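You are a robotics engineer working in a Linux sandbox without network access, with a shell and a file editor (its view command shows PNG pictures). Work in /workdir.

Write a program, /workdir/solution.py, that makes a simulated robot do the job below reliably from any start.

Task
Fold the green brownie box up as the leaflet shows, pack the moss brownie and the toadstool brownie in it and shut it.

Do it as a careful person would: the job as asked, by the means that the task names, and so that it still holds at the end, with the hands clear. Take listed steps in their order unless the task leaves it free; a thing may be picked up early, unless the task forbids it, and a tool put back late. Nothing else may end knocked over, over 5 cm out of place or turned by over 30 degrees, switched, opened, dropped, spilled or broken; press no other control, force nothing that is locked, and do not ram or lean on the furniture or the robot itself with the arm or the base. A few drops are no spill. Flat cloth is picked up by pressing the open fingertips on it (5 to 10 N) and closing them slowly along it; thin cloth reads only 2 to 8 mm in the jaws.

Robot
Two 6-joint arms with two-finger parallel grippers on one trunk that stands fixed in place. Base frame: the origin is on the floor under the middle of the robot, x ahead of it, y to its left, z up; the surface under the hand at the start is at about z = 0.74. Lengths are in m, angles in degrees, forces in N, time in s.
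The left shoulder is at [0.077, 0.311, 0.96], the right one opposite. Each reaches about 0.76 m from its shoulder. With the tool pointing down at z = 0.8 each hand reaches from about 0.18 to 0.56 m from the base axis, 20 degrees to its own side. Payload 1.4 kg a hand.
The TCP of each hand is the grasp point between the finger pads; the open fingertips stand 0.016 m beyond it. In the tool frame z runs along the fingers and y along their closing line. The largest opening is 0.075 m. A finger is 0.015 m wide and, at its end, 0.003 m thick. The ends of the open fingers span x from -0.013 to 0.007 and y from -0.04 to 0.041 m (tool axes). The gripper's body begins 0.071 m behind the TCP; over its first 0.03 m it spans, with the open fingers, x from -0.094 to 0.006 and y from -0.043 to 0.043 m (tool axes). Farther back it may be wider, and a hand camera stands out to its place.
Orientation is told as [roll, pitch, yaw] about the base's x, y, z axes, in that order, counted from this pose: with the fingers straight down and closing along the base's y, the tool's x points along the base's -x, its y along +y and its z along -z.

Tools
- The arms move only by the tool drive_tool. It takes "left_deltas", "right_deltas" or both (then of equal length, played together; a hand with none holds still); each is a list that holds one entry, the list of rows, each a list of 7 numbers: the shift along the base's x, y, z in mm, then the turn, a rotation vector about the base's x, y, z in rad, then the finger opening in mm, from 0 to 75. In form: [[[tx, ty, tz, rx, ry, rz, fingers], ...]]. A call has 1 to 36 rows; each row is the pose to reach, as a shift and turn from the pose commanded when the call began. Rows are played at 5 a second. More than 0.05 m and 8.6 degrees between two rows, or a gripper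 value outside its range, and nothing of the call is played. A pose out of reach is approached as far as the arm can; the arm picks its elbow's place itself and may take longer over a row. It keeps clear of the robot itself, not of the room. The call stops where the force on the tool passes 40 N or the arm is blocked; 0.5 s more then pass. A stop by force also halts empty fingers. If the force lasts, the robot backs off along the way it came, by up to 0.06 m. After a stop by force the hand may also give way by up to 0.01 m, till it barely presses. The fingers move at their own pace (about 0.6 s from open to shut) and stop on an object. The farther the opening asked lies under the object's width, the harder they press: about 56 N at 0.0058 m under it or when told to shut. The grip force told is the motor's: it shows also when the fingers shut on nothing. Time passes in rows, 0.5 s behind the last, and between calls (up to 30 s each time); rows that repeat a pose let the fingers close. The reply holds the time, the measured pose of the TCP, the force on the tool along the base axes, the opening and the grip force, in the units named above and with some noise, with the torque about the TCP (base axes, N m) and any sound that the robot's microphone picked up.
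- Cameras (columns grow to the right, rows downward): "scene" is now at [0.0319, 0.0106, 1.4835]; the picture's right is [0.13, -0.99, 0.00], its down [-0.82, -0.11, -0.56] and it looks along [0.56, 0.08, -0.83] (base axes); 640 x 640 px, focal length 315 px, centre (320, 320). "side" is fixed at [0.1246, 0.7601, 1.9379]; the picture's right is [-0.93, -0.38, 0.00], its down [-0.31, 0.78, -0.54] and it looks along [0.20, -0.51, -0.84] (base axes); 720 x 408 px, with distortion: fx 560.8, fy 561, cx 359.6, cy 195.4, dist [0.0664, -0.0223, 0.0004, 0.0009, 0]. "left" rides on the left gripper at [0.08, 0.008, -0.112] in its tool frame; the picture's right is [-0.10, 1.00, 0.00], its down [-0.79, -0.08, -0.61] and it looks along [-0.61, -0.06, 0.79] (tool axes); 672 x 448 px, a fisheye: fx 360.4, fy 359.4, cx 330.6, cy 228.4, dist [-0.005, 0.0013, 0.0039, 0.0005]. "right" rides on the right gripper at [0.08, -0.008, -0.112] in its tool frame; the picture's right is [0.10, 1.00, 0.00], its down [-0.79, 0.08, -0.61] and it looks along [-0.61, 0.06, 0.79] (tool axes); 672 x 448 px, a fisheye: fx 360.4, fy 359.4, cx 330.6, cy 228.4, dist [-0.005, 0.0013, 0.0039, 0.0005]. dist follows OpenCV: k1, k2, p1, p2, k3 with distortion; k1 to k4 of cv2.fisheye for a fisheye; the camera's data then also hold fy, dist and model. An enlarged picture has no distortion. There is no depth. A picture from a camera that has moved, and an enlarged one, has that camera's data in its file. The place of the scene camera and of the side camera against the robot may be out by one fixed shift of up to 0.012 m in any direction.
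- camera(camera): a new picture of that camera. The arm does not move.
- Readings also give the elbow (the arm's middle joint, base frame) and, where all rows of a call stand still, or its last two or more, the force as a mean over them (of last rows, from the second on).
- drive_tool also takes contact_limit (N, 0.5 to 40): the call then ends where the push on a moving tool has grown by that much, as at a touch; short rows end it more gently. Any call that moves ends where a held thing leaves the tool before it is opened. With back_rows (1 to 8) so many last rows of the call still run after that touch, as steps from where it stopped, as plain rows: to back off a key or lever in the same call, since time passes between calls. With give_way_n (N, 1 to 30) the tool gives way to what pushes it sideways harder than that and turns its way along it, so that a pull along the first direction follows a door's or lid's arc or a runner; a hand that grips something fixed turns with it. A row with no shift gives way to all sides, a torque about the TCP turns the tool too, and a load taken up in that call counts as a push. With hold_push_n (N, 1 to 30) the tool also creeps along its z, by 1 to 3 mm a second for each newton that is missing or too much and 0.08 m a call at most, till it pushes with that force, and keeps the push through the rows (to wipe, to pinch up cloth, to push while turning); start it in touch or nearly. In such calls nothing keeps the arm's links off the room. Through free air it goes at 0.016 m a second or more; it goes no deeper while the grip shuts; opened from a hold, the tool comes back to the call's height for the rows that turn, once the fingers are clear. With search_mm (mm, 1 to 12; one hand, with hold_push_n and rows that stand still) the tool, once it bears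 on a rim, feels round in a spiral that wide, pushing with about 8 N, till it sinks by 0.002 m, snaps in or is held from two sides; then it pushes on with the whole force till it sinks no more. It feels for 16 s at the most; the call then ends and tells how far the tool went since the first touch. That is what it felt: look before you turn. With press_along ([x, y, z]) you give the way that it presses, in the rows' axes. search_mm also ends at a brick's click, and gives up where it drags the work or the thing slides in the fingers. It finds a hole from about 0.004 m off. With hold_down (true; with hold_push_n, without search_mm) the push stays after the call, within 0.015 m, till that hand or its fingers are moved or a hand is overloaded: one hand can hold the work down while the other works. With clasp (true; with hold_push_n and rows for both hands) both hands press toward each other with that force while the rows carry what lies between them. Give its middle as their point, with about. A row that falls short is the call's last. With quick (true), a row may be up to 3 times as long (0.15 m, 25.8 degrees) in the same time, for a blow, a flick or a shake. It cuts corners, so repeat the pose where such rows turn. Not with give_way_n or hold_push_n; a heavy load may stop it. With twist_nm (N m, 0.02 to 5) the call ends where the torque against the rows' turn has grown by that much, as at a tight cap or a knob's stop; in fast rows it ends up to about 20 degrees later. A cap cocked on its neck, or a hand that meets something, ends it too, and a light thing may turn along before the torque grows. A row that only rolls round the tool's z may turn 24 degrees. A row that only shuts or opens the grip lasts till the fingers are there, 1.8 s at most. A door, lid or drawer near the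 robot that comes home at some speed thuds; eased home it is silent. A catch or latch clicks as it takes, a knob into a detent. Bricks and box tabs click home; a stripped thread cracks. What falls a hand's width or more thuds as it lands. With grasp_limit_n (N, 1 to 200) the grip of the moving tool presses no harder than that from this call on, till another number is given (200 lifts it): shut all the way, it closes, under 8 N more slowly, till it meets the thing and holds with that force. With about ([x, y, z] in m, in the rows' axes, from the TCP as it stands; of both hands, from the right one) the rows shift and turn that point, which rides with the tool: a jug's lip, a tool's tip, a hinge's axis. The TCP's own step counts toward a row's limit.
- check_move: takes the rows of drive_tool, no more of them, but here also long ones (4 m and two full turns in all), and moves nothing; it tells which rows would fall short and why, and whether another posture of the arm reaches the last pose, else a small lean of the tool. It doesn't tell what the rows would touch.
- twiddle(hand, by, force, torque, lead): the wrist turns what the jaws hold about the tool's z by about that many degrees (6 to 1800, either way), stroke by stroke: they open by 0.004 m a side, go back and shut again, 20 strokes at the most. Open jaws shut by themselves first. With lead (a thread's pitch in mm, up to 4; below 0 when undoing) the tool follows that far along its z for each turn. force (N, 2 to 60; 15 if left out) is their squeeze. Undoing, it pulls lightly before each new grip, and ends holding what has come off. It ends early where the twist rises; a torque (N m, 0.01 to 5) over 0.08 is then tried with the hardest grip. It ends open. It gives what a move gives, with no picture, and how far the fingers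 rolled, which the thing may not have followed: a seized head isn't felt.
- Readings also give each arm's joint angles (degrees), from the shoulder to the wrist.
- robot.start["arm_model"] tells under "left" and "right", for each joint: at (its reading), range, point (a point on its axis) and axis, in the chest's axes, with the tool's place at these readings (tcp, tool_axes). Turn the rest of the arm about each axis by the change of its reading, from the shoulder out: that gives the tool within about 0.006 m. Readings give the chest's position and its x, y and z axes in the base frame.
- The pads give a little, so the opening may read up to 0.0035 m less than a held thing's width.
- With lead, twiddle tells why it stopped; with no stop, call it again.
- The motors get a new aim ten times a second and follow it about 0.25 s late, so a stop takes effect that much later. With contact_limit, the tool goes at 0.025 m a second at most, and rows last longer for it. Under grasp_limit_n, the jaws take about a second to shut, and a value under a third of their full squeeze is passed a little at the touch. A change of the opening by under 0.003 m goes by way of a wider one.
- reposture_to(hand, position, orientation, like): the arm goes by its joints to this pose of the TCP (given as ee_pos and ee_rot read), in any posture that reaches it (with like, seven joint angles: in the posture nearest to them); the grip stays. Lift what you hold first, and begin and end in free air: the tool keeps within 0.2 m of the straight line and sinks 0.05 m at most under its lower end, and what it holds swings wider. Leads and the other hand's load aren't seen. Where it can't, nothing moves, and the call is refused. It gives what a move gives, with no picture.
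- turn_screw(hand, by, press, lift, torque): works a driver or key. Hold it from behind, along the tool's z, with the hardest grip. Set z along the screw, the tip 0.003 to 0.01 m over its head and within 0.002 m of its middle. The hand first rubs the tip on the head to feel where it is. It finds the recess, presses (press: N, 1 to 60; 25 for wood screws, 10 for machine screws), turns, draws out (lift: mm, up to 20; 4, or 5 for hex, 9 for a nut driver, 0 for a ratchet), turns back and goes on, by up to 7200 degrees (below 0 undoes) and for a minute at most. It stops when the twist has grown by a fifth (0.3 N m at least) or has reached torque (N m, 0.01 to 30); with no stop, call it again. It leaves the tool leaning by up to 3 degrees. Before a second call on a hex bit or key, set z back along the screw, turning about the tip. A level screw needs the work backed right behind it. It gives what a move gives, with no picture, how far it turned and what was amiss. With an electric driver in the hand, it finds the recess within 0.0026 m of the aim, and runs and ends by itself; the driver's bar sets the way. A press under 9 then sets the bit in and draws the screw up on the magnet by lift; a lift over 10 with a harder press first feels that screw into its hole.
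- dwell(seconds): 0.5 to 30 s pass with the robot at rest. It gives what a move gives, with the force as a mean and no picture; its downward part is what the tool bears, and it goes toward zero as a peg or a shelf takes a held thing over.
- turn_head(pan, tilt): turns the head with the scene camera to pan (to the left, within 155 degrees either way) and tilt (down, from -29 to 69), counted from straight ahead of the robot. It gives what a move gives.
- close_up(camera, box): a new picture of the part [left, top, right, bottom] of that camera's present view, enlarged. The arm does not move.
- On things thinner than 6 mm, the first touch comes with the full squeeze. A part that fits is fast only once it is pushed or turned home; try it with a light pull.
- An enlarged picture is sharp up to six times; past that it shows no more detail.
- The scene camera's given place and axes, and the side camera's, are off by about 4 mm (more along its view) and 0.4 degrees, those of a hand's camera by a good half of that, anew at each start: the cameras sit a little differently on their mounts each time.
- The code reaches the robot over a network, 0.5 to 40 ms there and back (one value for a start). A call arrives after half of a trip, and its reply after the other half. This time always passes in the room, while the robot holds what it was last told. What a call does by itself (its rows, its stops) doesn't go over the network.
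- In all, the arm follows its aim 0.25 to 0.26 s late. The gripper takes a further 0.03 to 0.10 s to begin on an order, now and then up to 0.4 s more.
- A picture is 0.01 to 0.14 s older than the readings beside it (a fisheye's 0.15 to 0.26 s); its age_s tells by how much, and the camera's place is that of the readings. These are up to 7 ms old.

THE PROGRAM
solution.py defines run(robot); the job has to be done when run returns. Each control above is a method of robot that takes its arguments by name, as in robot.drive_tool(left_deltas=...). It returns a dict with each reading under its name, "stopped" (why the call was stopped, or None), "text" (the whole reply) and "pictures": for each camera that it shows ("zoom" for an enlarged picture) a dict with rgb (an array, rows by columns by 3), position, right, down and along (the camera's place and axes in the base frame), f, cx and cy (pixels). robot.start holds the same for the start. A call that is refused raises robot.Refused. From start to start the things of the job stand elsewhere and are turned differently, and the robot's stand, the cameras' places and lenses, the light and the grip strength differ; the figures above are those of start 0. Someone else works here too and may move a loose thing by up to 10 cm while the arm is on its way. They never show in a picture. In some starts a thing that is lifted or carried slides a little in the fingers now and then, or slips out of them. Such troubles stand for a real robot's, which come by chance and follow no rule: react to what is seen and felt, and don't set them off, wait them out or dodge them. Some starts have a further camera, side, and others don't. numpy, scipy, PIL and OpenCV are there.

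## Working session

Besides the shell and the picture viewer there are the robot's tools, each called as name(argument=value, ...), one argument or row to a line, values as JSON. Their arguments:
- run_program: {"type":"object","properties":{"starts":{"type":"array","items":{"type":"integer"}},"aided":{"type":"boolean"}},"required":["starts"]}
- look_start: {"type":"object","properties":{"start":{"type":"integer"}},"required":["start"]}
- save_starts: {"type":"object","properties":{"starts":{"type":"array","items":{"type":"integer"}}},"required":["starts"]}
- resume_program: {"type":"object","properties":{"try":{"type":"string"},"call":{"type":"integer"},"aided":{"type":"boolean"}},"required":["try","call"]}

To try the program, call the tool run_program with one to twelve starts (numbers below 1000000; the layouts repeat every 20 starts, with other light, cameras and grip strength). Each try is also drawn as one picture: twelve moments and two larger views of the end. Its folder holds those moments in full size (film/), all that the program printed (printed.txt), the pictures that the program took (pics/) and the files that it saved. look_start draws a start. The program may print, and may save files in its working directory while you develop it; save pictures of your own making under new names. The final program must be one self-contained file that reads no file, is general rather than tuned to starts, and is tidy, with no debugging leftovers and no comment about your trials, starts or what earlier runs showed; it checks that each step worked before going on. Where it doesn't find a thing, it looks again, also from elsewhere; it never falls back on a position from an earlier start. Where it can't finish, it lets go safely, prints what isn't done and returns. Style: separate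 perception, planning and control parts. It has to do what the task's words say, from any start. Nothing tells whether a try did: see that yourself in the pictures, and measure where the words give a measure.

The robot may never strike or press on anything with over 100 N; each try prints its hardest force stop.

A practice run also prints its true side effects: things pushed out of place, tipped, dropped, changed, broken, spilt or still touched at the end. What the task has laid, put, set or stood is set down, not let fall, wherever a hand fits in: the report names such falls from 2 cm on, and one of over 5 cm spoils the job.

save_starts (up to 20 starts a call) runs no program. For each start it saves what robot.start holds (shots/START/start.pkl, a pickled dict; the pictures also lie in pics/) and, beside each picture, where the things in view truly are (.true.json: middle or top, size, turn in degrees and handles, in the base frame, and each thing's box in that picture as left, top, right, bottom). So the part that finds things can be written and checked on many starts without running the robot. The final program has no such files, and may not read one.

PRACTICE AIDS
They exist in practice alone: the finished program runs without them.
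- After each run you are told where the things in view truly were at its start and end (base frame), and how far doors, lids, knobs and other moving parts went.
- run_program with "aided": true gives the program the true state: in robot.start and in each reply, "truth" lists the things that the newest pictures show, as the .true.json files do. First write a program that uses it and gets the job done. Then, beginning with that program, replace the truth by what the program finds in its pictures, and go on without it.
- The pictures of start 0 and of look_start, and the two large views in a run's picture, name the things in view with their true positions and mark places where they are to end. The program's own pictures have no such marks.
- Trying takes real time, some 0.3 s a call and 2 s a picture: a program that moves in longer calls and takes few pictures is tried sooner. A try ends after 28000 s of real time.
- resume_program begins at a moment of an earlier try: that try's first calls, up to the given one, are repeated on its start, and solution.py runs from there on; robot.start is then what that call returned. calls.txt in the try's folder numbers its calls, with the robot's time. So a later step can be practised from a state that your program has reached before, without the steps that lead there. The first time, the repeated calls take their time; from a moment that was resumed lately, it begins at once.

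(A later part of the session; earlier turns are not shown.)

```bash
cd /workdir; ls; ls runs | tail -30
```

```text
dev
pics
runs
shots
solution.py
start0
tmp
060_start158
060_start160
060_start165
061_start153
062_start153
063_start153
064_start163
064_start164
064_start170
064_start172
064_start175
064_start176
064_start177
064_start179
064_start180
064_start181
064_start187
064_start189
065_start10113
065_start11217
065_start1200
065_start12319
065_start2301
065_start3402
065_start4504
065_start5605
065_start6707
065_start7809
065_start8911
065_start9012
```

```bash
cd /workdir; grep -n "def " dev/src/d_control.py dev/src/e_job.py; wc -l dev/src/*.py
```

```text
dev/src/d_control.py:12:    def __init__(self, robot, belief):
dev/src/d_control.py:21:    def call(self, name, **arguments):
dev/src/d_control.py:31:    def wait(self, seconds):
dev/src/d_control.py:34:    def read(self, hand):
dev/src/d_control.py:38:    def joints(self, hand):
dev/src/d_control.py:41:    def pose(self, hand):
dev/src/d_control.py:44:    def gap(self, hand):
dev/src/d_control.py:47:    def holds_brownie(self, hand):
dev/src/d_control.py:50:    def force(self, hand):
dev/src/d_control.py:53:    def tip_moment(self, hand):
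dev/src/d_control.py:56:    def loaded(self, hand):
dev/src/d_control.py:59:    def move(self, pace=30.0, spin=6.0, free=True, **paths):
dev/src/d_control.py:68:    def reach(self, hand, T, gap=None, tolerance=2.0):
dev/src/d_control.py:75:    def travel(self, height, **goals):
dev/src/d_control.py:80:    def swing(self, hand, poses, gap=None):
dev/src/d_control.py:84:    def anchor(self, *hands):
dev/src/d_control.py:95:    def press(self, hand, force, rows=4):
dev/src/d_control.py:99:    def slide(self, hand, goal, force):
dev/src/d_control.py:113:    def nudge(self, hand, axis, degrees, rows=1):
dev/src/d_control.py:118:    def jaws(self, hand, gap, limit=None, rows=3):
dev/src/d_control.py:122:    def _rows(self, hand, steps, pace, spin):
dev/src/d_control.py:146:    def _learn_friction(self, hand, way, before):
dev/src/d_control.py:155:    def _play(self, rows, **options):
dev/src/d_control.py:171:    def _after_stop(self, why, start, rows):
dev/src/d_control.py:181:    def _after_shortfall(self, why, start, rows):
dev/src/d_control.py:193:    def _give_up(self, why, hands):
dev/src/d_control.py:197:    def _bridged(self, row, start=None):
dev/src/d_control.py:204:    def _delta(self, hand, T, gap):
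dev/src/e_job.py:12:    def __init__(self, robot):
dev/src/e_job.py:23:    def stages(self):
dev/src/e_job.py:25:        def folded(name, least, *later):  # once a later crease is folded there is no going back
dev/src/e_job.py:48:    def run(self, tries=8):
dev/src/e_job.py:60:    def attempt(self, name, step, goal):
dev/src/e_job.py:72:    def angle(self, *names):
dev/src/e_job.py:75:    def move(self, pace=30.0, spin=6.0, free=True, **paths):
dev/src/e_job.py:80:    def approach(self, hand, T, gap, height=110):
dev/src/e_job.py:88:    def lies_at(self, spot, distance=28, angle=8):
dev/src/e_job.py:91:    def off(self, hand, step):
dev/src/e_job.py:95:    def rise(self, hand, height, gap=None):
dev/src/e_job.py:101:    def pin(self, hand, T, gap=0, force=18):
dev/src/e_job.py:110:    def grasp(self, hand, limit, widths=(0.8, 6)):
dev/src/e_job.py:114:    def park(self, *hands):
dev/src/e_job.py:117:    def clear_off(self):
dev/src/e_job.py:119:        def let_go(hand):
dev/src/e_job.py:125:        def put_back():
dev/src/e_job.py:140:    def recover(self, before, goal):
dev/src/e_job.py:154:    def survey(self):
dev/src/e_job.py:164:    def drag_blank(self, spot, *tolerances):
dev/src/e_job.py:181:    def loosen_side(self, name):
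dev/src/e_job.py:205:    def fold_side(self, name):
dev/src/e_job.py:241:    def fold_ear(self, name, bend=152):
dev/src/e_job.py:249:        def facing():  # the wrist may not turn as far back as the ear lies
dev/src/e_job.py:254:        def grip(depth):
dev/src/e_job.py:273:    def roll_wall(self):
dev/src/e_job.py:295:    def raise_wall(self):
dev/src/e_job.py:329:    def clicked(self):
dev/src/e_job.py:332:    def click_wall(self):
dev/src/e_job.py:360:    def seat_wall(self):
dev/src/e_job.py:376:    def take_tray(self, grip=wall_grip(22)):
dev/src/e_job.py:384:    def release_tray(self):
dev/src/e_job.py:392:    def restore_tray(self):
dev/src/e_job.py:402:    def hold_tray(self):
dev/src/e_job.py:407:    def tray_step(self, yaw, tilt):
dev/src/e_job.py:410:    def move_tray(self, *places):
dev/src/e_job.py:415:    def note_tray(self, tilt):
dev/src/e_job.py:422:    def take_lid_part(self, grip, gap):
dev/src/e_job.py:431:    def leave_lid_part(self):
dev/src/e_job.py:437:    def wing_is_up(self, name):
dev/src/e_job.py:440:    def fold_wing(self, name, bend=159):
dev/src/e_job.py:442:        def lead(*states):  # each is the tray's tilt and the angles of back wall, lid and wing
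dev/src/e_job.py:480:    def fold_flap(self, bend=100):
dev/src/e_job.py:482:        def lead(*states):
dev/src/e_job.py:500:    def pack(self, name):
dev/src/e_job.py:515:    def lies_well(self, brownie):
dev/src/e_job.py:520:    def carry(self, name, brownie):
dev/src/e_job.py:555:    def lid_angle(self):
dev/src/e_job.py:558:    def tuck_lid(self):
dev/src/e_job.py:587:    def lower_lid(self, step, lead):
dev/src/e_job.py:596:    def poise_flap(self):
dev/src/e_job.py:616:    def press_lid(self):
dev/src/e_job.py:634:def run(robot):
  248 dev/src/a_geometry.py
  483 dev/src/b_perception.py
  273 dev/src/c_planning.py
  206 dev/src/d_control.py
  635 dev/src/e_job.py
 1845 total
```

```bash
cd /workdir; cat dev/src/d_control.py; sed -n 1,165p dev/src/e_job.py; sed -n 496,556p dev/src/e_job.py
```

```text
# ====================================================== control =======================================================

class Arms:
    """Drives the soft arms to true poses: makes up for their errors, their friction and their give under load."""
    STIFFNESS = np.radians([70.0, 70.0, 70.0, 25.0, 10.0, 10.0])  # N m for a degree of lag
    DEAD_BAND = np.array([0.35, 1.2, 1.0, 0.9, 0.8, 0.7])         # lag with which a joint comes to rest
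    MOST_LAG, MOST_OFFSET = 9.0, 105.0                            # beyond these the robot takes the arm for blocked
    FLEX = 7.0                                                    # by which dragging fingertips trail their reading

    def __init__(self, robot, belief):
        self.robot, self.belief, self.reading = robot, belief, robot.start
        self.aim = {h: self.read(h) for h in HANDS}
        self.opening = {h: self.gap(h) for h in HANDS}
        self.push = {h: np.zeros(3) for h in HANDS}
        self.band = {h: {1: self.DEAD_BAND.copy(), -1: -self.DEAD_BAND} for h in HANDS}
        self.adrift = set()  # hands whose aims are only known roughly, since a call has ended early
        self.heard, self.carrying = "", False

    def call(self, name, **arguments):
        try:
            reply = getattr(self.robot, name)(**arguments)
        except self.robot.Refused as refusal:
            raise Stumble(f"{name} was refused: {refusal}") from refusal
        if "left_ee_pos" in reply:
            self.reading = reply
        self.heard += str(reply.get("heard", ""))
        return reply

    def wait(self, seconds):
        self.call("dwell", seconds=seconds)

    def read(self, hand):
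        R = Rotation.from_euler("xyz", self.reading[hand + "_ee_rot"], degrees=True).as_matrix() @ TOOL_DOWN
        return pose(R, 1000 * np.array(self.reading[hand + "_ee_pos"]))

    def joints(self, hand):
        return inverse_kinematics(hand, self.read(hand))

    def pose(self, hand):
        return tool_pose(hand, self.joints(hand) + self.belief.joint_errors(hand))

    def gap(self, hand):
        return 1000 * self.reading[hand + "_finger_gap"]

    def holds_brownie(self, hand):
        return self.gap(hand) > 30 and self.reading[hand + "_grip_force"] > 0.8

    def force(self, hand):
        return np.array(self.reading[hand + "_contact_force"])

    def tip_moment(self, hand):
        return self.reading[hand + "_moment"] - np.cross(self.read(hand)[:3, :3] @ TIP, self.force(hand)) / 1000

    def loaded(self, hand):
        return np.linalg.norm(self.push[hand]) > 5

    def move(self, pace=30.0, spin=6.0, free=True, **paths):
        """Plays each hand's steps, at most `pace` mm and `spin` degrees a row; `free` says that it touches nothing."""
        planned = {h: self._rows(h, steps, pace, spin) for h, steps in paths.items()}
        before = {h: self.joints(h) for h in paths}
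        self._play({h: rows + rows[-1:] for h, (rows, _) in planned.items()})
        for h, (_, way) in planned.items():
            if free and not self.push[h].any() and h not in self.adrift:
                self._learn_friction(h, way, before[h])

    def reach(self, hand, T, gap=None, tolerance=2.0):
        """Moves through free air, and again while the fingertips are off by more than the tolerance."""
        for _ in range(3):
            self.move(**{hand: [Step(T, gap)]})
            if np.linalg.norm(apply(self.pose(hand), TIP) - apply(T, TIP)) < tolerance:
                return

    def travel(self, height, **goals):
        """goals: hand -> (pose, opening)."""
        self.anchor(*goals)
        self.move(46, 8.2, **{h: route(h, self.pose(h), T, height, gap) for h, (T, gap) in goals.items()})

    def swing(self, hand, poses, gap=None):
        self.anchor(hand)
        self.move(46, 8.2, **{hand: [Step(T, gap) for T in joint_path(hand, [self.pose(hand), *poses])]})

    def anchor(self, *hands):
        """Rows count from the robot's aim; so a hand whose aim is in doubt is told to aim at just where it stands."""
        for hand in sorted(self.adrift.intersection(hands)):
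            here, reading = self.read(hand), self.reading
            with suppress(Stumble):
                reply = self.call("reposture_to", hand=hand, position=reading[hand + "_ee_pos"],
                                  orientation=reading[hand + "_ee_rot"], like=reading[hand + "_joint angles"])
                self.aim[hand], self.push[hand] = self.read(hand) if reply["stopped"] else here, np.zeros(3)
                if not reply["stopped"]:
                    self.adrift.remove(hand)

    def press(self, hand, force, rows=4):
        """Presses straight down from where the hand is; with no force it takes the load off."""
        self.move(free=False, **{hand: [Step(self.pose(hand), push=-force * Z, rows=rows)]})

    def slide(self, hand, goal, force):
        """Slides to the goal while it presses down; leads the aim on till the friction gives."""
        way = (goal - self.pose(hand))[:3, 3] * [1, 1, 0]
        way /= np.linalg.norm(way)
        push, goal = force * (0.45 * way - Z), shift(*self.FLEX * way) @ goal
        aim = goal
        self.move(15, **{hand: [Step(self.pose(hand), push=push), Step(aim, push=push)]})
        for _ in range(4):
            short = (apply(goal, TIP) - apply(self.pose(hand), TIP)) * [1, 1, 0]
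            if short @ way < 5:
                break
            aim = shift(*short) @ aim
            self.move(15, **{hand: [Step(aim, push=push, rows=2)]})

    def nudge(self, hand, axis, degrees, rows=1):
        """Turns the aim about the fingertips, whatever the load."""
        turned = about(apply(self.aim[hand], TIP), axis, degrees) @ self.aim[hand]
        self._play({hand: [(turned, self.opening[hand])] * rows})

    def jaws(self, hand, gap, limit=None, rows=3):
        self._play({hand: [(self.aim[hand], gap)] * rows}, **({"grasp_limit_n": limit} if limit else {}))
        return self.gap(hand)

    def _rows(self, hand, steps, pace, spin):
        """The aims for the steps, and the way that each joint goes last."""
        T, gap, push, rest = self.pose(hand), self.opening[hand], self.push[hand], self.joints(hand)
        low, high = self.band[hand][-1], self.band[hand][1]
        lead = np.clip(inverse_kinematics(hand, self.aim[hand]) - rest, low, high) * (not push.any())
        rows, way = [], np.zeros(6)
        for step in steps:
            count = int(np.ceil(max(step.rows, *np.divide(apart(T, step.T), [pace, spin]))))
            end_gap = gap if step.gap is None else step.gap
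            for s in np.arange(1, count + 1) / count:
                here = blend(T, step.T, s)
                q = inverse_kinematics(hand, here) - self.belief.joint_errors(hand)
                moves = np.abs(q - rest) > 0.12
                way = np.where(moves, np.sign(q - rest), way)
                lead = np.where(moves, np.where(q > rest, high, low), lead)
                rest = np.where(moves, q, rest)
                lag = joint_torques(hand, q, push + (step.push - push) * s, apply(here, step.at)) / self.STIFFNESS
                offset = apart(here, tool_pose(hand, q + lag))[0]
                lag /= max(1.0, abs(lag[1]) / self.MOST_LAG, offset / self.MOST_OFFSET)
                rows.append((tool_pose(hand, q + lead + lag), gap + (end_gap - gap) * s))
            T, gap, push = step.T, end_gap, step.push
        self.push[hand] = push
        return rows, way

    def _learn_friction(self, hand, way, before):
        q = self.joints(hand)
        lag = inverse_kinematics(hand, self.aim[hand]) - q
        for j in np.flatnonzero(way):
            side = int(way[j])
            band = self.band[hand][side]
            if abs(q[j] - before[j]) > 0.12 or side * lag[j] > side * band[j]:
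                band[j] += 0.6 * (side * np.clip(side * lag[j], 0, 2.2 * self.DEAD_BAND[j]) - band[j])

    def _play(self, rows, **options):
        timeline = []
        for k in range(max(map(len, rows.values()))):
            timeline += self._bridged({h: r[min(k, len(r) - 1)] for h, r in rows.items()}, timeline and timeline[-1])
        while timeline:
            chunk, timeline = timeline[:36], timeline[36:]
            start = {h: (self.aim[h], self.opening[h]) for h in HANDS}
            deltas = {h + "_deltas": [[self._delta(h, *row[h]) for row in chunk]] for h in chunk[0]}
            reply = self.call("drive_tool", **deltas, **options)
            for h in chunk[0]:
                self.aim[h], self.opening[h] = chunk[-1][h]
            if reply["stopped"]:
                timeline = self._after_stop(reply["stopped"], start, chunk + timeline)
            elif cut := next((reply[key] for key in reply if "out of reach" in key), None):
                timeline = self._after_shortfall(cut, start, chunk + timeline)

    def _after_stop(self, why, start, rows):
        """A stop leaves both aims where the hands stand. Gives the rows to go on with, if it was a false alarm."""
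        self.aim, self.adrift = {h: self.read(h) for h in HANDS}, set(HANDS)
        row = re.search(r"row (\d+)", why)
        if self.carrying or not row or "held thing left" not in why:
            self.push = {h: np.zeros(3) for h in HANDS}
            self._give_up(why, rows[0])
        rest = [{**start, **later} for later in rows[int(row[1]) - 1:]]
        return self._bridged(rest[0]) + rest[1:]

    def _after_shortfall(self, why, start, rows):
        """A row out of reach ends the call on the way to it. Gives the rows to go on with, if little was missing."""
        told = re.search(r"row (\d+).*short by ([\d.]+) m and ([\d.]+) degrees", why)
        row, distance, angle = (int(told[1]), 1000 * float(told[2]), float(told[3])) if told else (1, np.inf, np.inf)
        for h, (missed, _) in rows[row - 1].items():
            last = [start, *rows][row - 1][h][0]
            self.aim[h] = blend(missed, last, min(1, distance / max(1, apart(missed, last)[0])))
        self.adrift.update(rows[0])
        if distance > 7 or angle > 5:
            self._give_up(why, rows[0])
        return rows[row:] and self._bridged(rows[row]) + rows[row + 1:]

    def _give_up(self, why, hands):
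        self.opening.update({h: self.gap(h) for h in hands if self.opening[h] > self.gap(h)})
        raise Stumble(why)

    def _bridged(self, row, start=None):
        """The row, cut up into as many as the robot takes."""
        start = start or {h: (self.aim[h], self.opening[h]) for h in row}
        spans = np.array([apart(start[h][0], row[h][0]) for h in row])
        parts = int(np.ceil(max(1, (spans / [48.0, 8.3]).max())))
        return [{h: (blend(start[h][0], row[h][0], i / parts), row[h][1]) for h in row} for i in range(1, parts + 1)]

    def _delta(self, hand, T, gap):
        A = self.aim[hand]
        return [float(n) for n in (*T[:3, 3] - A[:3, 3], *rotvec(T[:3, :3] @ A[:3, :3].T), np.clip(gap, 0, 75))]


# ====================================================== the job =======================================================

class Job:
    EARS = ("near front ear", "far front ear", "far back ear", "near back ear")
    FRONT = ("front wall", "wall top", "inner wall")
    LID = ("back wall", "lid", "flap", "near wing", "far wing")
    TUCKED, SHUT = {"back wall": 88, "lid": 78, "flap": 95}, {"back wall": 89, "lid": 88, "flap": 91}
    CARRY = 115  # height at which a brownie clears the walls even if it hangs askew

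    def __init__(self, robot):
        self.belief = Belief()
        self.arms = Arms(robot, self.belief)
        self.eyes = Eyes(self.arms, self.belief)
        self.pinning = set()    # hands that press the card onto the table
        self.tray_grip = None   # the left hand's pose in the card's frame while it holds the tray
        self.picked_at = None   # its pose where it took the brownie that it holds
        self.creased = set()    # wings that have stayed in the jaws till they were bent all the way
        self.packed = set()
        self.lost, self.seated, self.shut = True, False, False

    def stages(self):
        """What is to be done, in order: its name, its test, the step that does it, and the angles that it leaves."""
        def folded(name, least, *later):  # once a later crease is folded there is no going back
            return lambda: self.angle(name) >= least or any(self.angle(crease) > 45 for crease in later)

        sides, ajar = ("near side", "far side"), {"back wall": 42, "lid": 2}
        return [
            ("find the card", lambda: not self.lost, self.survey, {}),
            *[(f"loosen the {n}", folded(n, 6.5), partial(self.loosen_side, n), {n: 8}) for n in sides],
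            *[(f"fold the {n} up", folded(n, 88, *later), partial(self.fold_side, n),
               {n: 93, **dict.fromkeys(ears_of(n), -42)})
              for n, later in (("far side", ["near side"]), ("near side", self.EARS))],
            *[(f"fold the {n} in", folded(n, 80, "front wall"), partial(self.fold_ear, n), {n: 88, PANELS[n][0]: 90})
              for n in self.EARS],
            ("roll the front wall over", lambda: self.angle(*self.FRONT) > 225, self.roll_wall,
             dict(zip(self.FRONT, (88, 80, 60)))),
            ("click its tabs home", self.clicked, self.click_wall, dict(zip(self.FRONT, (90, 80, 98)))),
            ("press its top flat", lambda: self.seated, self.seat_wall, {}),
            *[(f"fold the {n} up", partial(self.wing_is_up, n), partial(self.fold_wing, n), {**ajar, n: 93})
              for n in ("far wing", "near wing")],
            ("fold the flap up", folded("flap", 45), self.fold_flap, {**ajar, "flap": 56}),
            *[(f"pack the {n}", partial(self.packed.__contains__, n), partial(self.pack, n), {}) for n in BERTHS],
            ("tuck the lid in", lambda: flap_inside(self.belief.angles), self.tuck_lid, self.TUCKED),
            ("press the lid shut", lambda: self.shut, self.press_lid, self.SHUT)]

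    def run(self, tries=8):
        stages, tried = self.stages(), Counter()
        while undone := [stage for stage in stages if not stage[1]()]:
            name, _, step, goal = undone[0]
            tried[name] += 1
            if tried[name] > tries:
                self.clear_off()
                print("Not done: " + "; ".join(stage[0] for stage in undone) + ".")
                return
            self.attempt(name, step, goal)
        print("The box is folded, packed and shut.")

    def attempt(self, name, step, goal):
        before = {crease: self.angle(crease) for crease in goal}
        if not self.lost:
            self.eyes.doubts = [before]
        try:
            step()
        except Exception as trouble:  # whatever it is, let go and look afresh
            print(f"Trying to {name}: {trouble}")
            self.recover(before, goal)

    # ------------------------------------------------- common moves -------------------------------------------------

    def angle(self, *names):
        return sum(self.belief.angles[name] for name in names)

    def move(self, pace=30.0, spin=6.0, free=True, **paths):
        """As Arms.move, with the steps in the card's frame."""
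        self.arms.move(pace, spin, free, **{h: [step.placed(self.belief.base) for step in path]
                                            for h, path in paths.items()})

    def approach(self, hand, T, gap, height=110):
        """Goes to a pose by the card and looks whether the card is still there."""
        goal = self.belief.base @ T
        self.arms.travel(height, **{hand: (goal, gap)})
        self.eyes.look(hand)
        if apart(goal, self.belief.base @ T)[0] > 22:
            raise Stumble("the card has been moved")

    def lies_at(self, spot, distance=28, angle=8):
        return np.all(np.less(apart(self.belief.base, spot), (distance, angle)))

    def off(self, hand, step):
        """How far the hand has stayed from this step, along the card's axes."""
        return (inv(self.belief.base) @ self.arms.pose(hand) - step.T)[:3, 3]

    def rise(self, hand, height, gap=None):
        T = self.arms.pose(hand)
        self.arms.move(free=False, **{hand: [Step(T, rows=4 if self.arms.loaded(hand) else 1),
                                             Step(leaned_within_reach(hand, lifted(T, height)), gap)]})
        self.pinning.discard(hand)

    def pin(self, hand, T, gap=0, force=18):
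        """Presses the card onto the table with the fingertips."""
        self.approach(hand, lifted(T, 25), gap, 130)
        self.arms.reach(hand, self.belief.base @ lifted(T, 8), tolerance=3)
        self.move(free=False, **{hand: [Step(lifted(T, -4), rows=3)]})
        self.arms.press(hand, force, 8)
        self.pinning.add(hand)
        self.belief.stir(3, 1)

    def grasp(self, hand, limit, widths=(0.8, 6)):
        if not widths[0] < self.arms.jaws(hand, 0, limit) < widths[1]:
            raise Stumble(f"the {hand} jaws closed to {self.arms.gap(hand):.1f} mm")

    def park(self, *hands):
        self.arms.travel(170, **{h: (parked(h), 75) for h in hands})

    def clear_off(self):
        """Sets down and lets go of whatever is held and takes both hands away."""
        def let_go(hand):
            self.arms.anchor(hand)
            self.arms.press(hand, 0)
            self.arms.jaws(hand, max(self.arms.gap(hand) + 15, 25))
            self.arms.move(free=False, **{hand: [Step(leaned_within_reach(hand, backed(self.arms.pose(hand), 55)))]})

        def put_back():
            self.arms.travel(self.CARRY, left=(lifted(self.picked_at, 20), None))
            self.arms.move(free=False, left=[Step(self.picked_at, rows=4)])

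        moves = [partial(let_go, "right"), partial(let_go, "left"), partial(self.park, "right"),
                 partial(self.park, "left")]
        if self.picked_at is not None and self.arms.holds_brownie("left"):
            moves.insert(1, put_back)
        if self.tray_grip is not None:
            moves.insert(1, partial(self.move_tray, (bearing(self.belief.base[:3, 0]), 0)))
        for move in moves:
            with suppress(Stumble):
                move()
        self.tray_grip, self.picked_at, self.arms.carrying, self.pinning = None, None, False, set()

    def recover(self, before, goal):
        """Lets go and finds out afresh how the card lies, given the angles before a step and those it was to leave."""
        self.clear_off()
        if self.lost:
            return
        sprung = {name: lasting_fold(self.angle(name)) for name in before}
        self.eyes.doubts = [before, goal, sprung, {name: (before[name] + goal[name]) / 2 for name in before}]
        self.belief.stir(15, 6)
        self.belief.loosen(before, 10)
        for cameras in (("scene", *HANDS), ("scene",)):
            with suppress(Stumble):
                return self.eyes.look(*cameras)
        self.lost = True

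    def survey(self):
        self.park(*HANDS)
        self.arms.wait(0.5)
        for hand in HANDS:
            self.eyes.view(hand)
        self.eyes.find_card()
        self.lost = False

    # --------------------------------------------------- the tray ---------------------------------------------------

    def drag_blank(self, spot, *tolerances):
        """Drags the blank under two fingertips to where the hands can work on it, unless it lies there."""
        self.leave_lid_part()

    # ---------------------------------------------- packing and shutting --------------------------------------------

    def pack(self, name):
        self.release_tray()
        self.restore_tray()
        self.park(*HANDS)
        self.eyes.look("scene")
        brownie = self.eyes.find_brownie(name)
        if not self.lies_well(brownie):
            self.carry(name, brownie)
            self.park("left")
            self.belief.stir(3, 1.5)
            self.eyes.look("scene")
            brownie = self.eyes.find_brownie(name)
        if self.lies_well(brownie):
            self.packed.add(name)

    def lies_well(self, brownie):
        """Whether it lies in the tray and leaves room for the wings and the flap."""
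        corners = apply(inv(self.belief.base) @ brownie, block((-0.5, 0.5), (-0.5, 0.5), (0,)) * BROWNIE)
        return np.abs(corners[:, 0]).max() < 63 and -HALF < corners[:, 1].min() and corners[:, 1].max() < 50

    def carry(self, name, brownie):
        opening = 60 if in_tray(self.belief.base, brownie) else 72
        for _ in range(3):
            brownie, tilt, roll = brownie_pick(brownie)
            self.arms.travel(110, left=(lifted(brownie_grip(brownie, tilt, roll), 40), opening))
            self.arms.wait(0.5)
            expected, brownie = brownie, self.eyes.measure_brownie(self.eyes.view("left"), name, brownie, 110)
            if brownie is None:
                raise Stumble(f"the {name} isn't under the hand")
            distance, angle = apart(expected, brownie)
            if distance < 15 and angle < 10:
                break
        grip = brownie_grip(brownie, tilt, roll)
        self.arms.reach("left", lifted(grip, 20))
        self.arms.move(free=False, left=[Step(grip, rows=3)])
        self.arms.jaws("left", 0, 3, rows=5)  # gently, for it is soft and crumbly
        if not self.arms.holds_brownie("left"):
            raise Stumble(f"the jaws missed the {name}")
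        pitch = max(0, BERTH_TILT - tilt)  # it turns level between the pads as it is set down
        berth = brownie_grip(BERTHS[name], tilt + pitch, roll)
        self.picked_at, self.arms.carrying = grip, True
        for _ in range(3):
            over = self.belief.base @ lifted(berth, 90 + 0.6 * pitch)
            self.arms.travel(self.CARRY, left=(leaned_within_reach("left", over), None))
            self.eyes.look("left")
            if not self.arms.holds_brownie("left"):
                raise Stumble(f"the {name} slipped out of the hand")
            if apart(over, self.belief.base @ lifted(berth, 90 + 0.6 * pitch))[0] < 8:
                break
        self.arms.reach("left", self.belief.base @ lifted(berth, 26 + 0.3 * pitch))
        self.move(8, free=False, left=[Step(lifted(berth, 0.5), rows=4)])
        self.picked_at, self.arms.carrying = None, False
        self.arms.jaws("left", 56)
        self.move(15, left=[Step(lifted(berth, 30)), Step(lifted(berth, 80))])

    def lid_angle(self):
        return self.angle("back wall", "lid")
```

```bash
cd /workdir; ls runs/065_start6707 runs/065_start6707/film; cat runs/065_start6707/printed.txt; tail -5 runs/065_start6707/calls.txt | cut -c1-300; cat dev/debug.py
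```

```text
runs/065_start6707:
calls.txt
film
film.png
pics
printed.txt
solution.py

runs/065_start6707/film:
00_0s.png
01_32s.png
02_56s.png
03_90s.png
04_118s.png
05_177s.png
06_231s.png
07_329s.png
08_413s.png
09_573s.png
10_628s.png
11_731s.png
The box is folded, packed and shut.
421 720.2 s drive_tool
422 724.5 s drive_tool
423 730.0 s dwell
424 731.0 s dwell
425 731.0 s close_up


# ---- development only ----
import pickle, base64, traceback, sys, time, copy
def fm(v,n=0): return '('+' '.join(f'%.{n}f'%x for x in v)+')'
def ab(n): return {'near wing':'nw','far wing':'fw','front wall':'F','wall top':'T','inner wall':'I','back wall':'B'}.get(n) or ''.join(w[0] for w in n.split())
class Spy:
    def __init__(s,robot,n): s.r=robot; s.start=robot.start; s.n=n; s.Refused=robot.Refused; s.truth=[]; s.tn=-1; s.calls=[]; s.t=0
    def __getattr__(s,name):
        def f(**k):
            r=getattr(s.r,name)(**k); s.n+=1; s.t=r.get('clock',s.t)
            if 'heard' in r: log('  heard',r['heard'])
            if r.get('stopped'): log('  stopped',r['stopped'][:150])
            t=r.get('truth')
            if t and r.get('pictures'): s.truth=t['things'] if isinstance(t,dict) else t; s.tn=s.n
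            s.calls.append((s.n,name,k,{a:b for a,b in r.items() if a not in('pictures','truth','text')},where()))
            return r
        return f
def where():
    f=sys._getframe(); o=[]
    while f:
        if isinstance(f.f_locals.get('self'),Job) and f.f_code.co_name not in('run','attempt','move','<lambda>'): o.append('%s:%d'%(f.f_code.co_name,f.f_lineno))
        f=f.f_back
    return '>'.join(o[::-1])
def log(*a): LOG.write('%d %ds '%(SPY.n,SPY.t)+' '.join(map(str,a))+'\n'); LOG.flush()
def true_state():
    B,ang,oth=None,{},{}
    for t in SPY.truth:
        if t['name']=='green brownie box':
            R=turn(Z,t['yaw']-180)@turn(X,-t['tilt']); B=pose(R,np.array(t['centre'])*1000-R[:,2]*1.5)
        elif t['name'].startswith('green') and 'now' in t:
            n=t['name'][18:].replace('left','far').replace('right','near').replace('lid w','w').replace('lid f','f')
            if n in CREASES: ang[n]=t['now']
        elif t['name'].endswith(' brownie'): oth[t['name']]=t
    return B,ang,oth
_absorb=Belief.absorb
TRIALS=[]
def absorb(s,view,loaded):
    before=copy.deepcopy((s.x,s.P,s.base)); a0=s.angles; b0=s.base; t=time.process_time(); fit=_absorb(s,view,loaded); t=time.process_time()-t
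    B,ang,_=view.truth; a=s.angles; sd=np.sqrt(np.diag(s.P)); sa=dict(zip(CREASES,sd[s.PARTS['creases']]))
    e='' if B is None else 'err%s%+.1f t%.0f/%.0f'%(fm((s.base-B)[:3,3]),(bearing(s.base[:3,0])-bearing(B[:3,0])+180)%360-180,np.degrees(np.arccos(min(1,s.base[2,2]))),np.degrees(np.arccos(B[2,2])))
    ch=' '.join('%s=%.0f~%.0f%s'%(ab(n),a[n],sa[n],'/%.0f'%ang[n] if n in ang else '') for n in CREASES if (abs(a[n]-a0[n])>1.5 or abs(a[n]-ang.get(n,a[n]))>2.5 or sa[n]>3.5) and not (n in('wall top','inner wall') and a['wall top']+a['inner wall']>174))
    line=(' #%d'%view.n,view.camera[0].upper(),'ok' if fit.convincing() else 'NO','%d*%.2f'%(len(fit.found),fit.found.mean() if len(fit.found) else 0),'%s%.0f'%(fm(s.base[:2,3]),bearing(s.base[:3,0])),'mv%.0f'%apart(b0,s.base)[0],e,ch)
    TRIALS.append((s,fit,line,dict(n=view.n,camera=view.camera,args=view.args,pic={k:v for k,v in view.picture.items() if k!='rgb'},before=before,after=copy.deepcopy((s.x,s.P,s.base)),loaded=loaded,truth=view.truth,ok=fit.convincing(),where=where(),cpu=t)))
    return fit
Belief.absorb=absorb
_likeliest=Eyes._likeliest
def likeliest(s,rivals,views):
    TRIALS.clear(); w,fits=_likeliest(s,rivals,views); sc={}
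    for b,fit,line,rec in TRIALS:
        sc[id(b)]=sc.get(id(b),0)+fit.merit
        if b is w: log(*line); VIEWS.append(rec)
    if len(sc)>1: log('  rivals',' '.join(('[%.0f]' if k==id(w) else '%.0f')%v for k,v in sc.items()),'' if next(iter(sc))==id(w) else 'OTHER')
    return w,fits
Eyes._likeliest=likeliest
_view=Eyes._view
def view_(s,camera,picture,tint=None):
    v=_view(s,camera,picture,tint); v.n=SPY.n; v.truth=true_state(); v.args=({h:s.arms.read(h) for h in HANDS},{h:s.arms.gap(h) for h in HANDS},tint)
    ALL[v.n]=dict(camera=camera,args=v.args,pic={k:x for k,x in picture.items() if k!='rgb'},truth=v.truth,things=SPY.truth,x=s.belief.x.copy(),base=s.belief.base); return v
Eyes._view=view_
_look=Eyes.look
def look(s,*c,**k):
    log('look',where(),' '.join('%s g%.0f F%s'%(h[0],s.arms.gap(h),fm(s.arms.force(h))) for h in HANDS if s.arms.loaded(h) or s.arms.opening[h]==0)); return _look(s,*c,**k)
Eyes.look=look
_sf=Belief.sight_fingertips
def sf(s,view,gap):
    o=_sf(s,view,gap); log('  mount',view.camera,o,fm(s.x[s.PARTS[view.camera][6:]],1)); return o
Belief.sight_fingertips=sf
_mb=Eyes.measure_brownie
def mb(s,view,name,*a,**k):
    T=_mb(s,view,name,*a,**k); t=view.truth[2].get(name)
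    log(' #%d'%view.n,name,None if T is None else fm(T[:3,3])+'%.0f'%(bearing(T[:3,0])%180),'true',t and fm(np.array(t['centre'])*1000-[0,0,10])+'%.0f t%d'%(t['yaw']%180,t['tilt'])); return T
Eyes.measure_brownie=mb
_jaws=Arms.jaws
def jaws(s,hand,gap,limit=None,rows=3):
    g0=s.gap(hand); g=_jaws(s,hand,gap,limit,rows); log('  jaws',hand,'%.1f->%.1f (%.0f,%s)'%(g0,g,gap,limit)); return g
Arms.jaws=jaws
def dump(): pickle.dump(dict(views=VIEWS,states=STATES,calls=SPY.calls,all=ALL),open('log.pkl','wb'))
class Halt(BaseException): pass
_attempt=Job.attempt
def attempt(s,name,step,creases):
    if any(u in name for u in UNTIL) or SPY.t-T0>CAP: raise Halt
    v=s.eyes.overview
    STATES[SPY.n]=copy.deepcopy(dict(n=SPY.n,name=name,belief=s.belief.__dict__,arms={k:x for k,x in s.arms.__dict__.items() if k not in('robot','belief','reading')},job={k:x for k,x in s.__dict__.items() if k not in('belief','arms','eyes')},eyes={k:x for k,x in s.eyes.__dict__.items() if k not in('belief','arms','overview')},overview=v and (v.frame,v.tint,{k:x for k,x in v.picture.items() if k!='rgb'})))
    log('==',name); _attempt(s,name,step,creases); dump()
    log('=> ',' '.join('%s=%.0f'%(ab(n),a) for n,a in s.belief.angles.items() if abs(a)>2))
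Job.attempt=attempt
_recover=Job.recover
def recover(s,*a):
    global TROUBLES
    log('!!',''.join(traceback.format_exception_only(*sys.exc_info()[:2])).strip()[:200],[f.name+':%d'%f.lineno for f in traceback.extract_tb(sys.exc_info()[2])][1:4]); TROUBLES+=1
    if TROUBLES>MAXT: raise Halt
    return _recover(s,*a)
Job.recover=recover
def run(robot):
    global LOG,SPY,VIEWS,STATES,ALL,TROUBLES,T0
    T0=robot.start.get("clock",0)
    st=pickle.loads(base64.b64decode(STATE)) if STATE else None
    LOG=open('log.txt','w'); SPY=Spy(robot,st['n'] if st else 0); VIEWS=[]; STATES={}; ALL={}; TROUBLES=0
    job=Job(SPY)
    if st:
        job.belief.__dict__.update(st['belief']); job.arms.__dict__.update(st['arms']); job.__dict__.update(st['job']); job.eyes.__dict__.update(st['eyes'])
        if st['overview']:
            v=job.eyes.overview=View.__new__(View); v.frame,v.tint,v.picture=st['overview']; v.green=np.zeros((640,640)); v.camera='scene'; v.tool=None
    try: job.run()
    except Halt: print('halted')
    except Exception: log(traceback.format_exc()); print(traceback.format_exc()[-600:])
    log('end', 'left',fm(job.belief.joint_errors('left'),1),'right',fm(job.belief.joint_errors('right'),1)); dump()
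```

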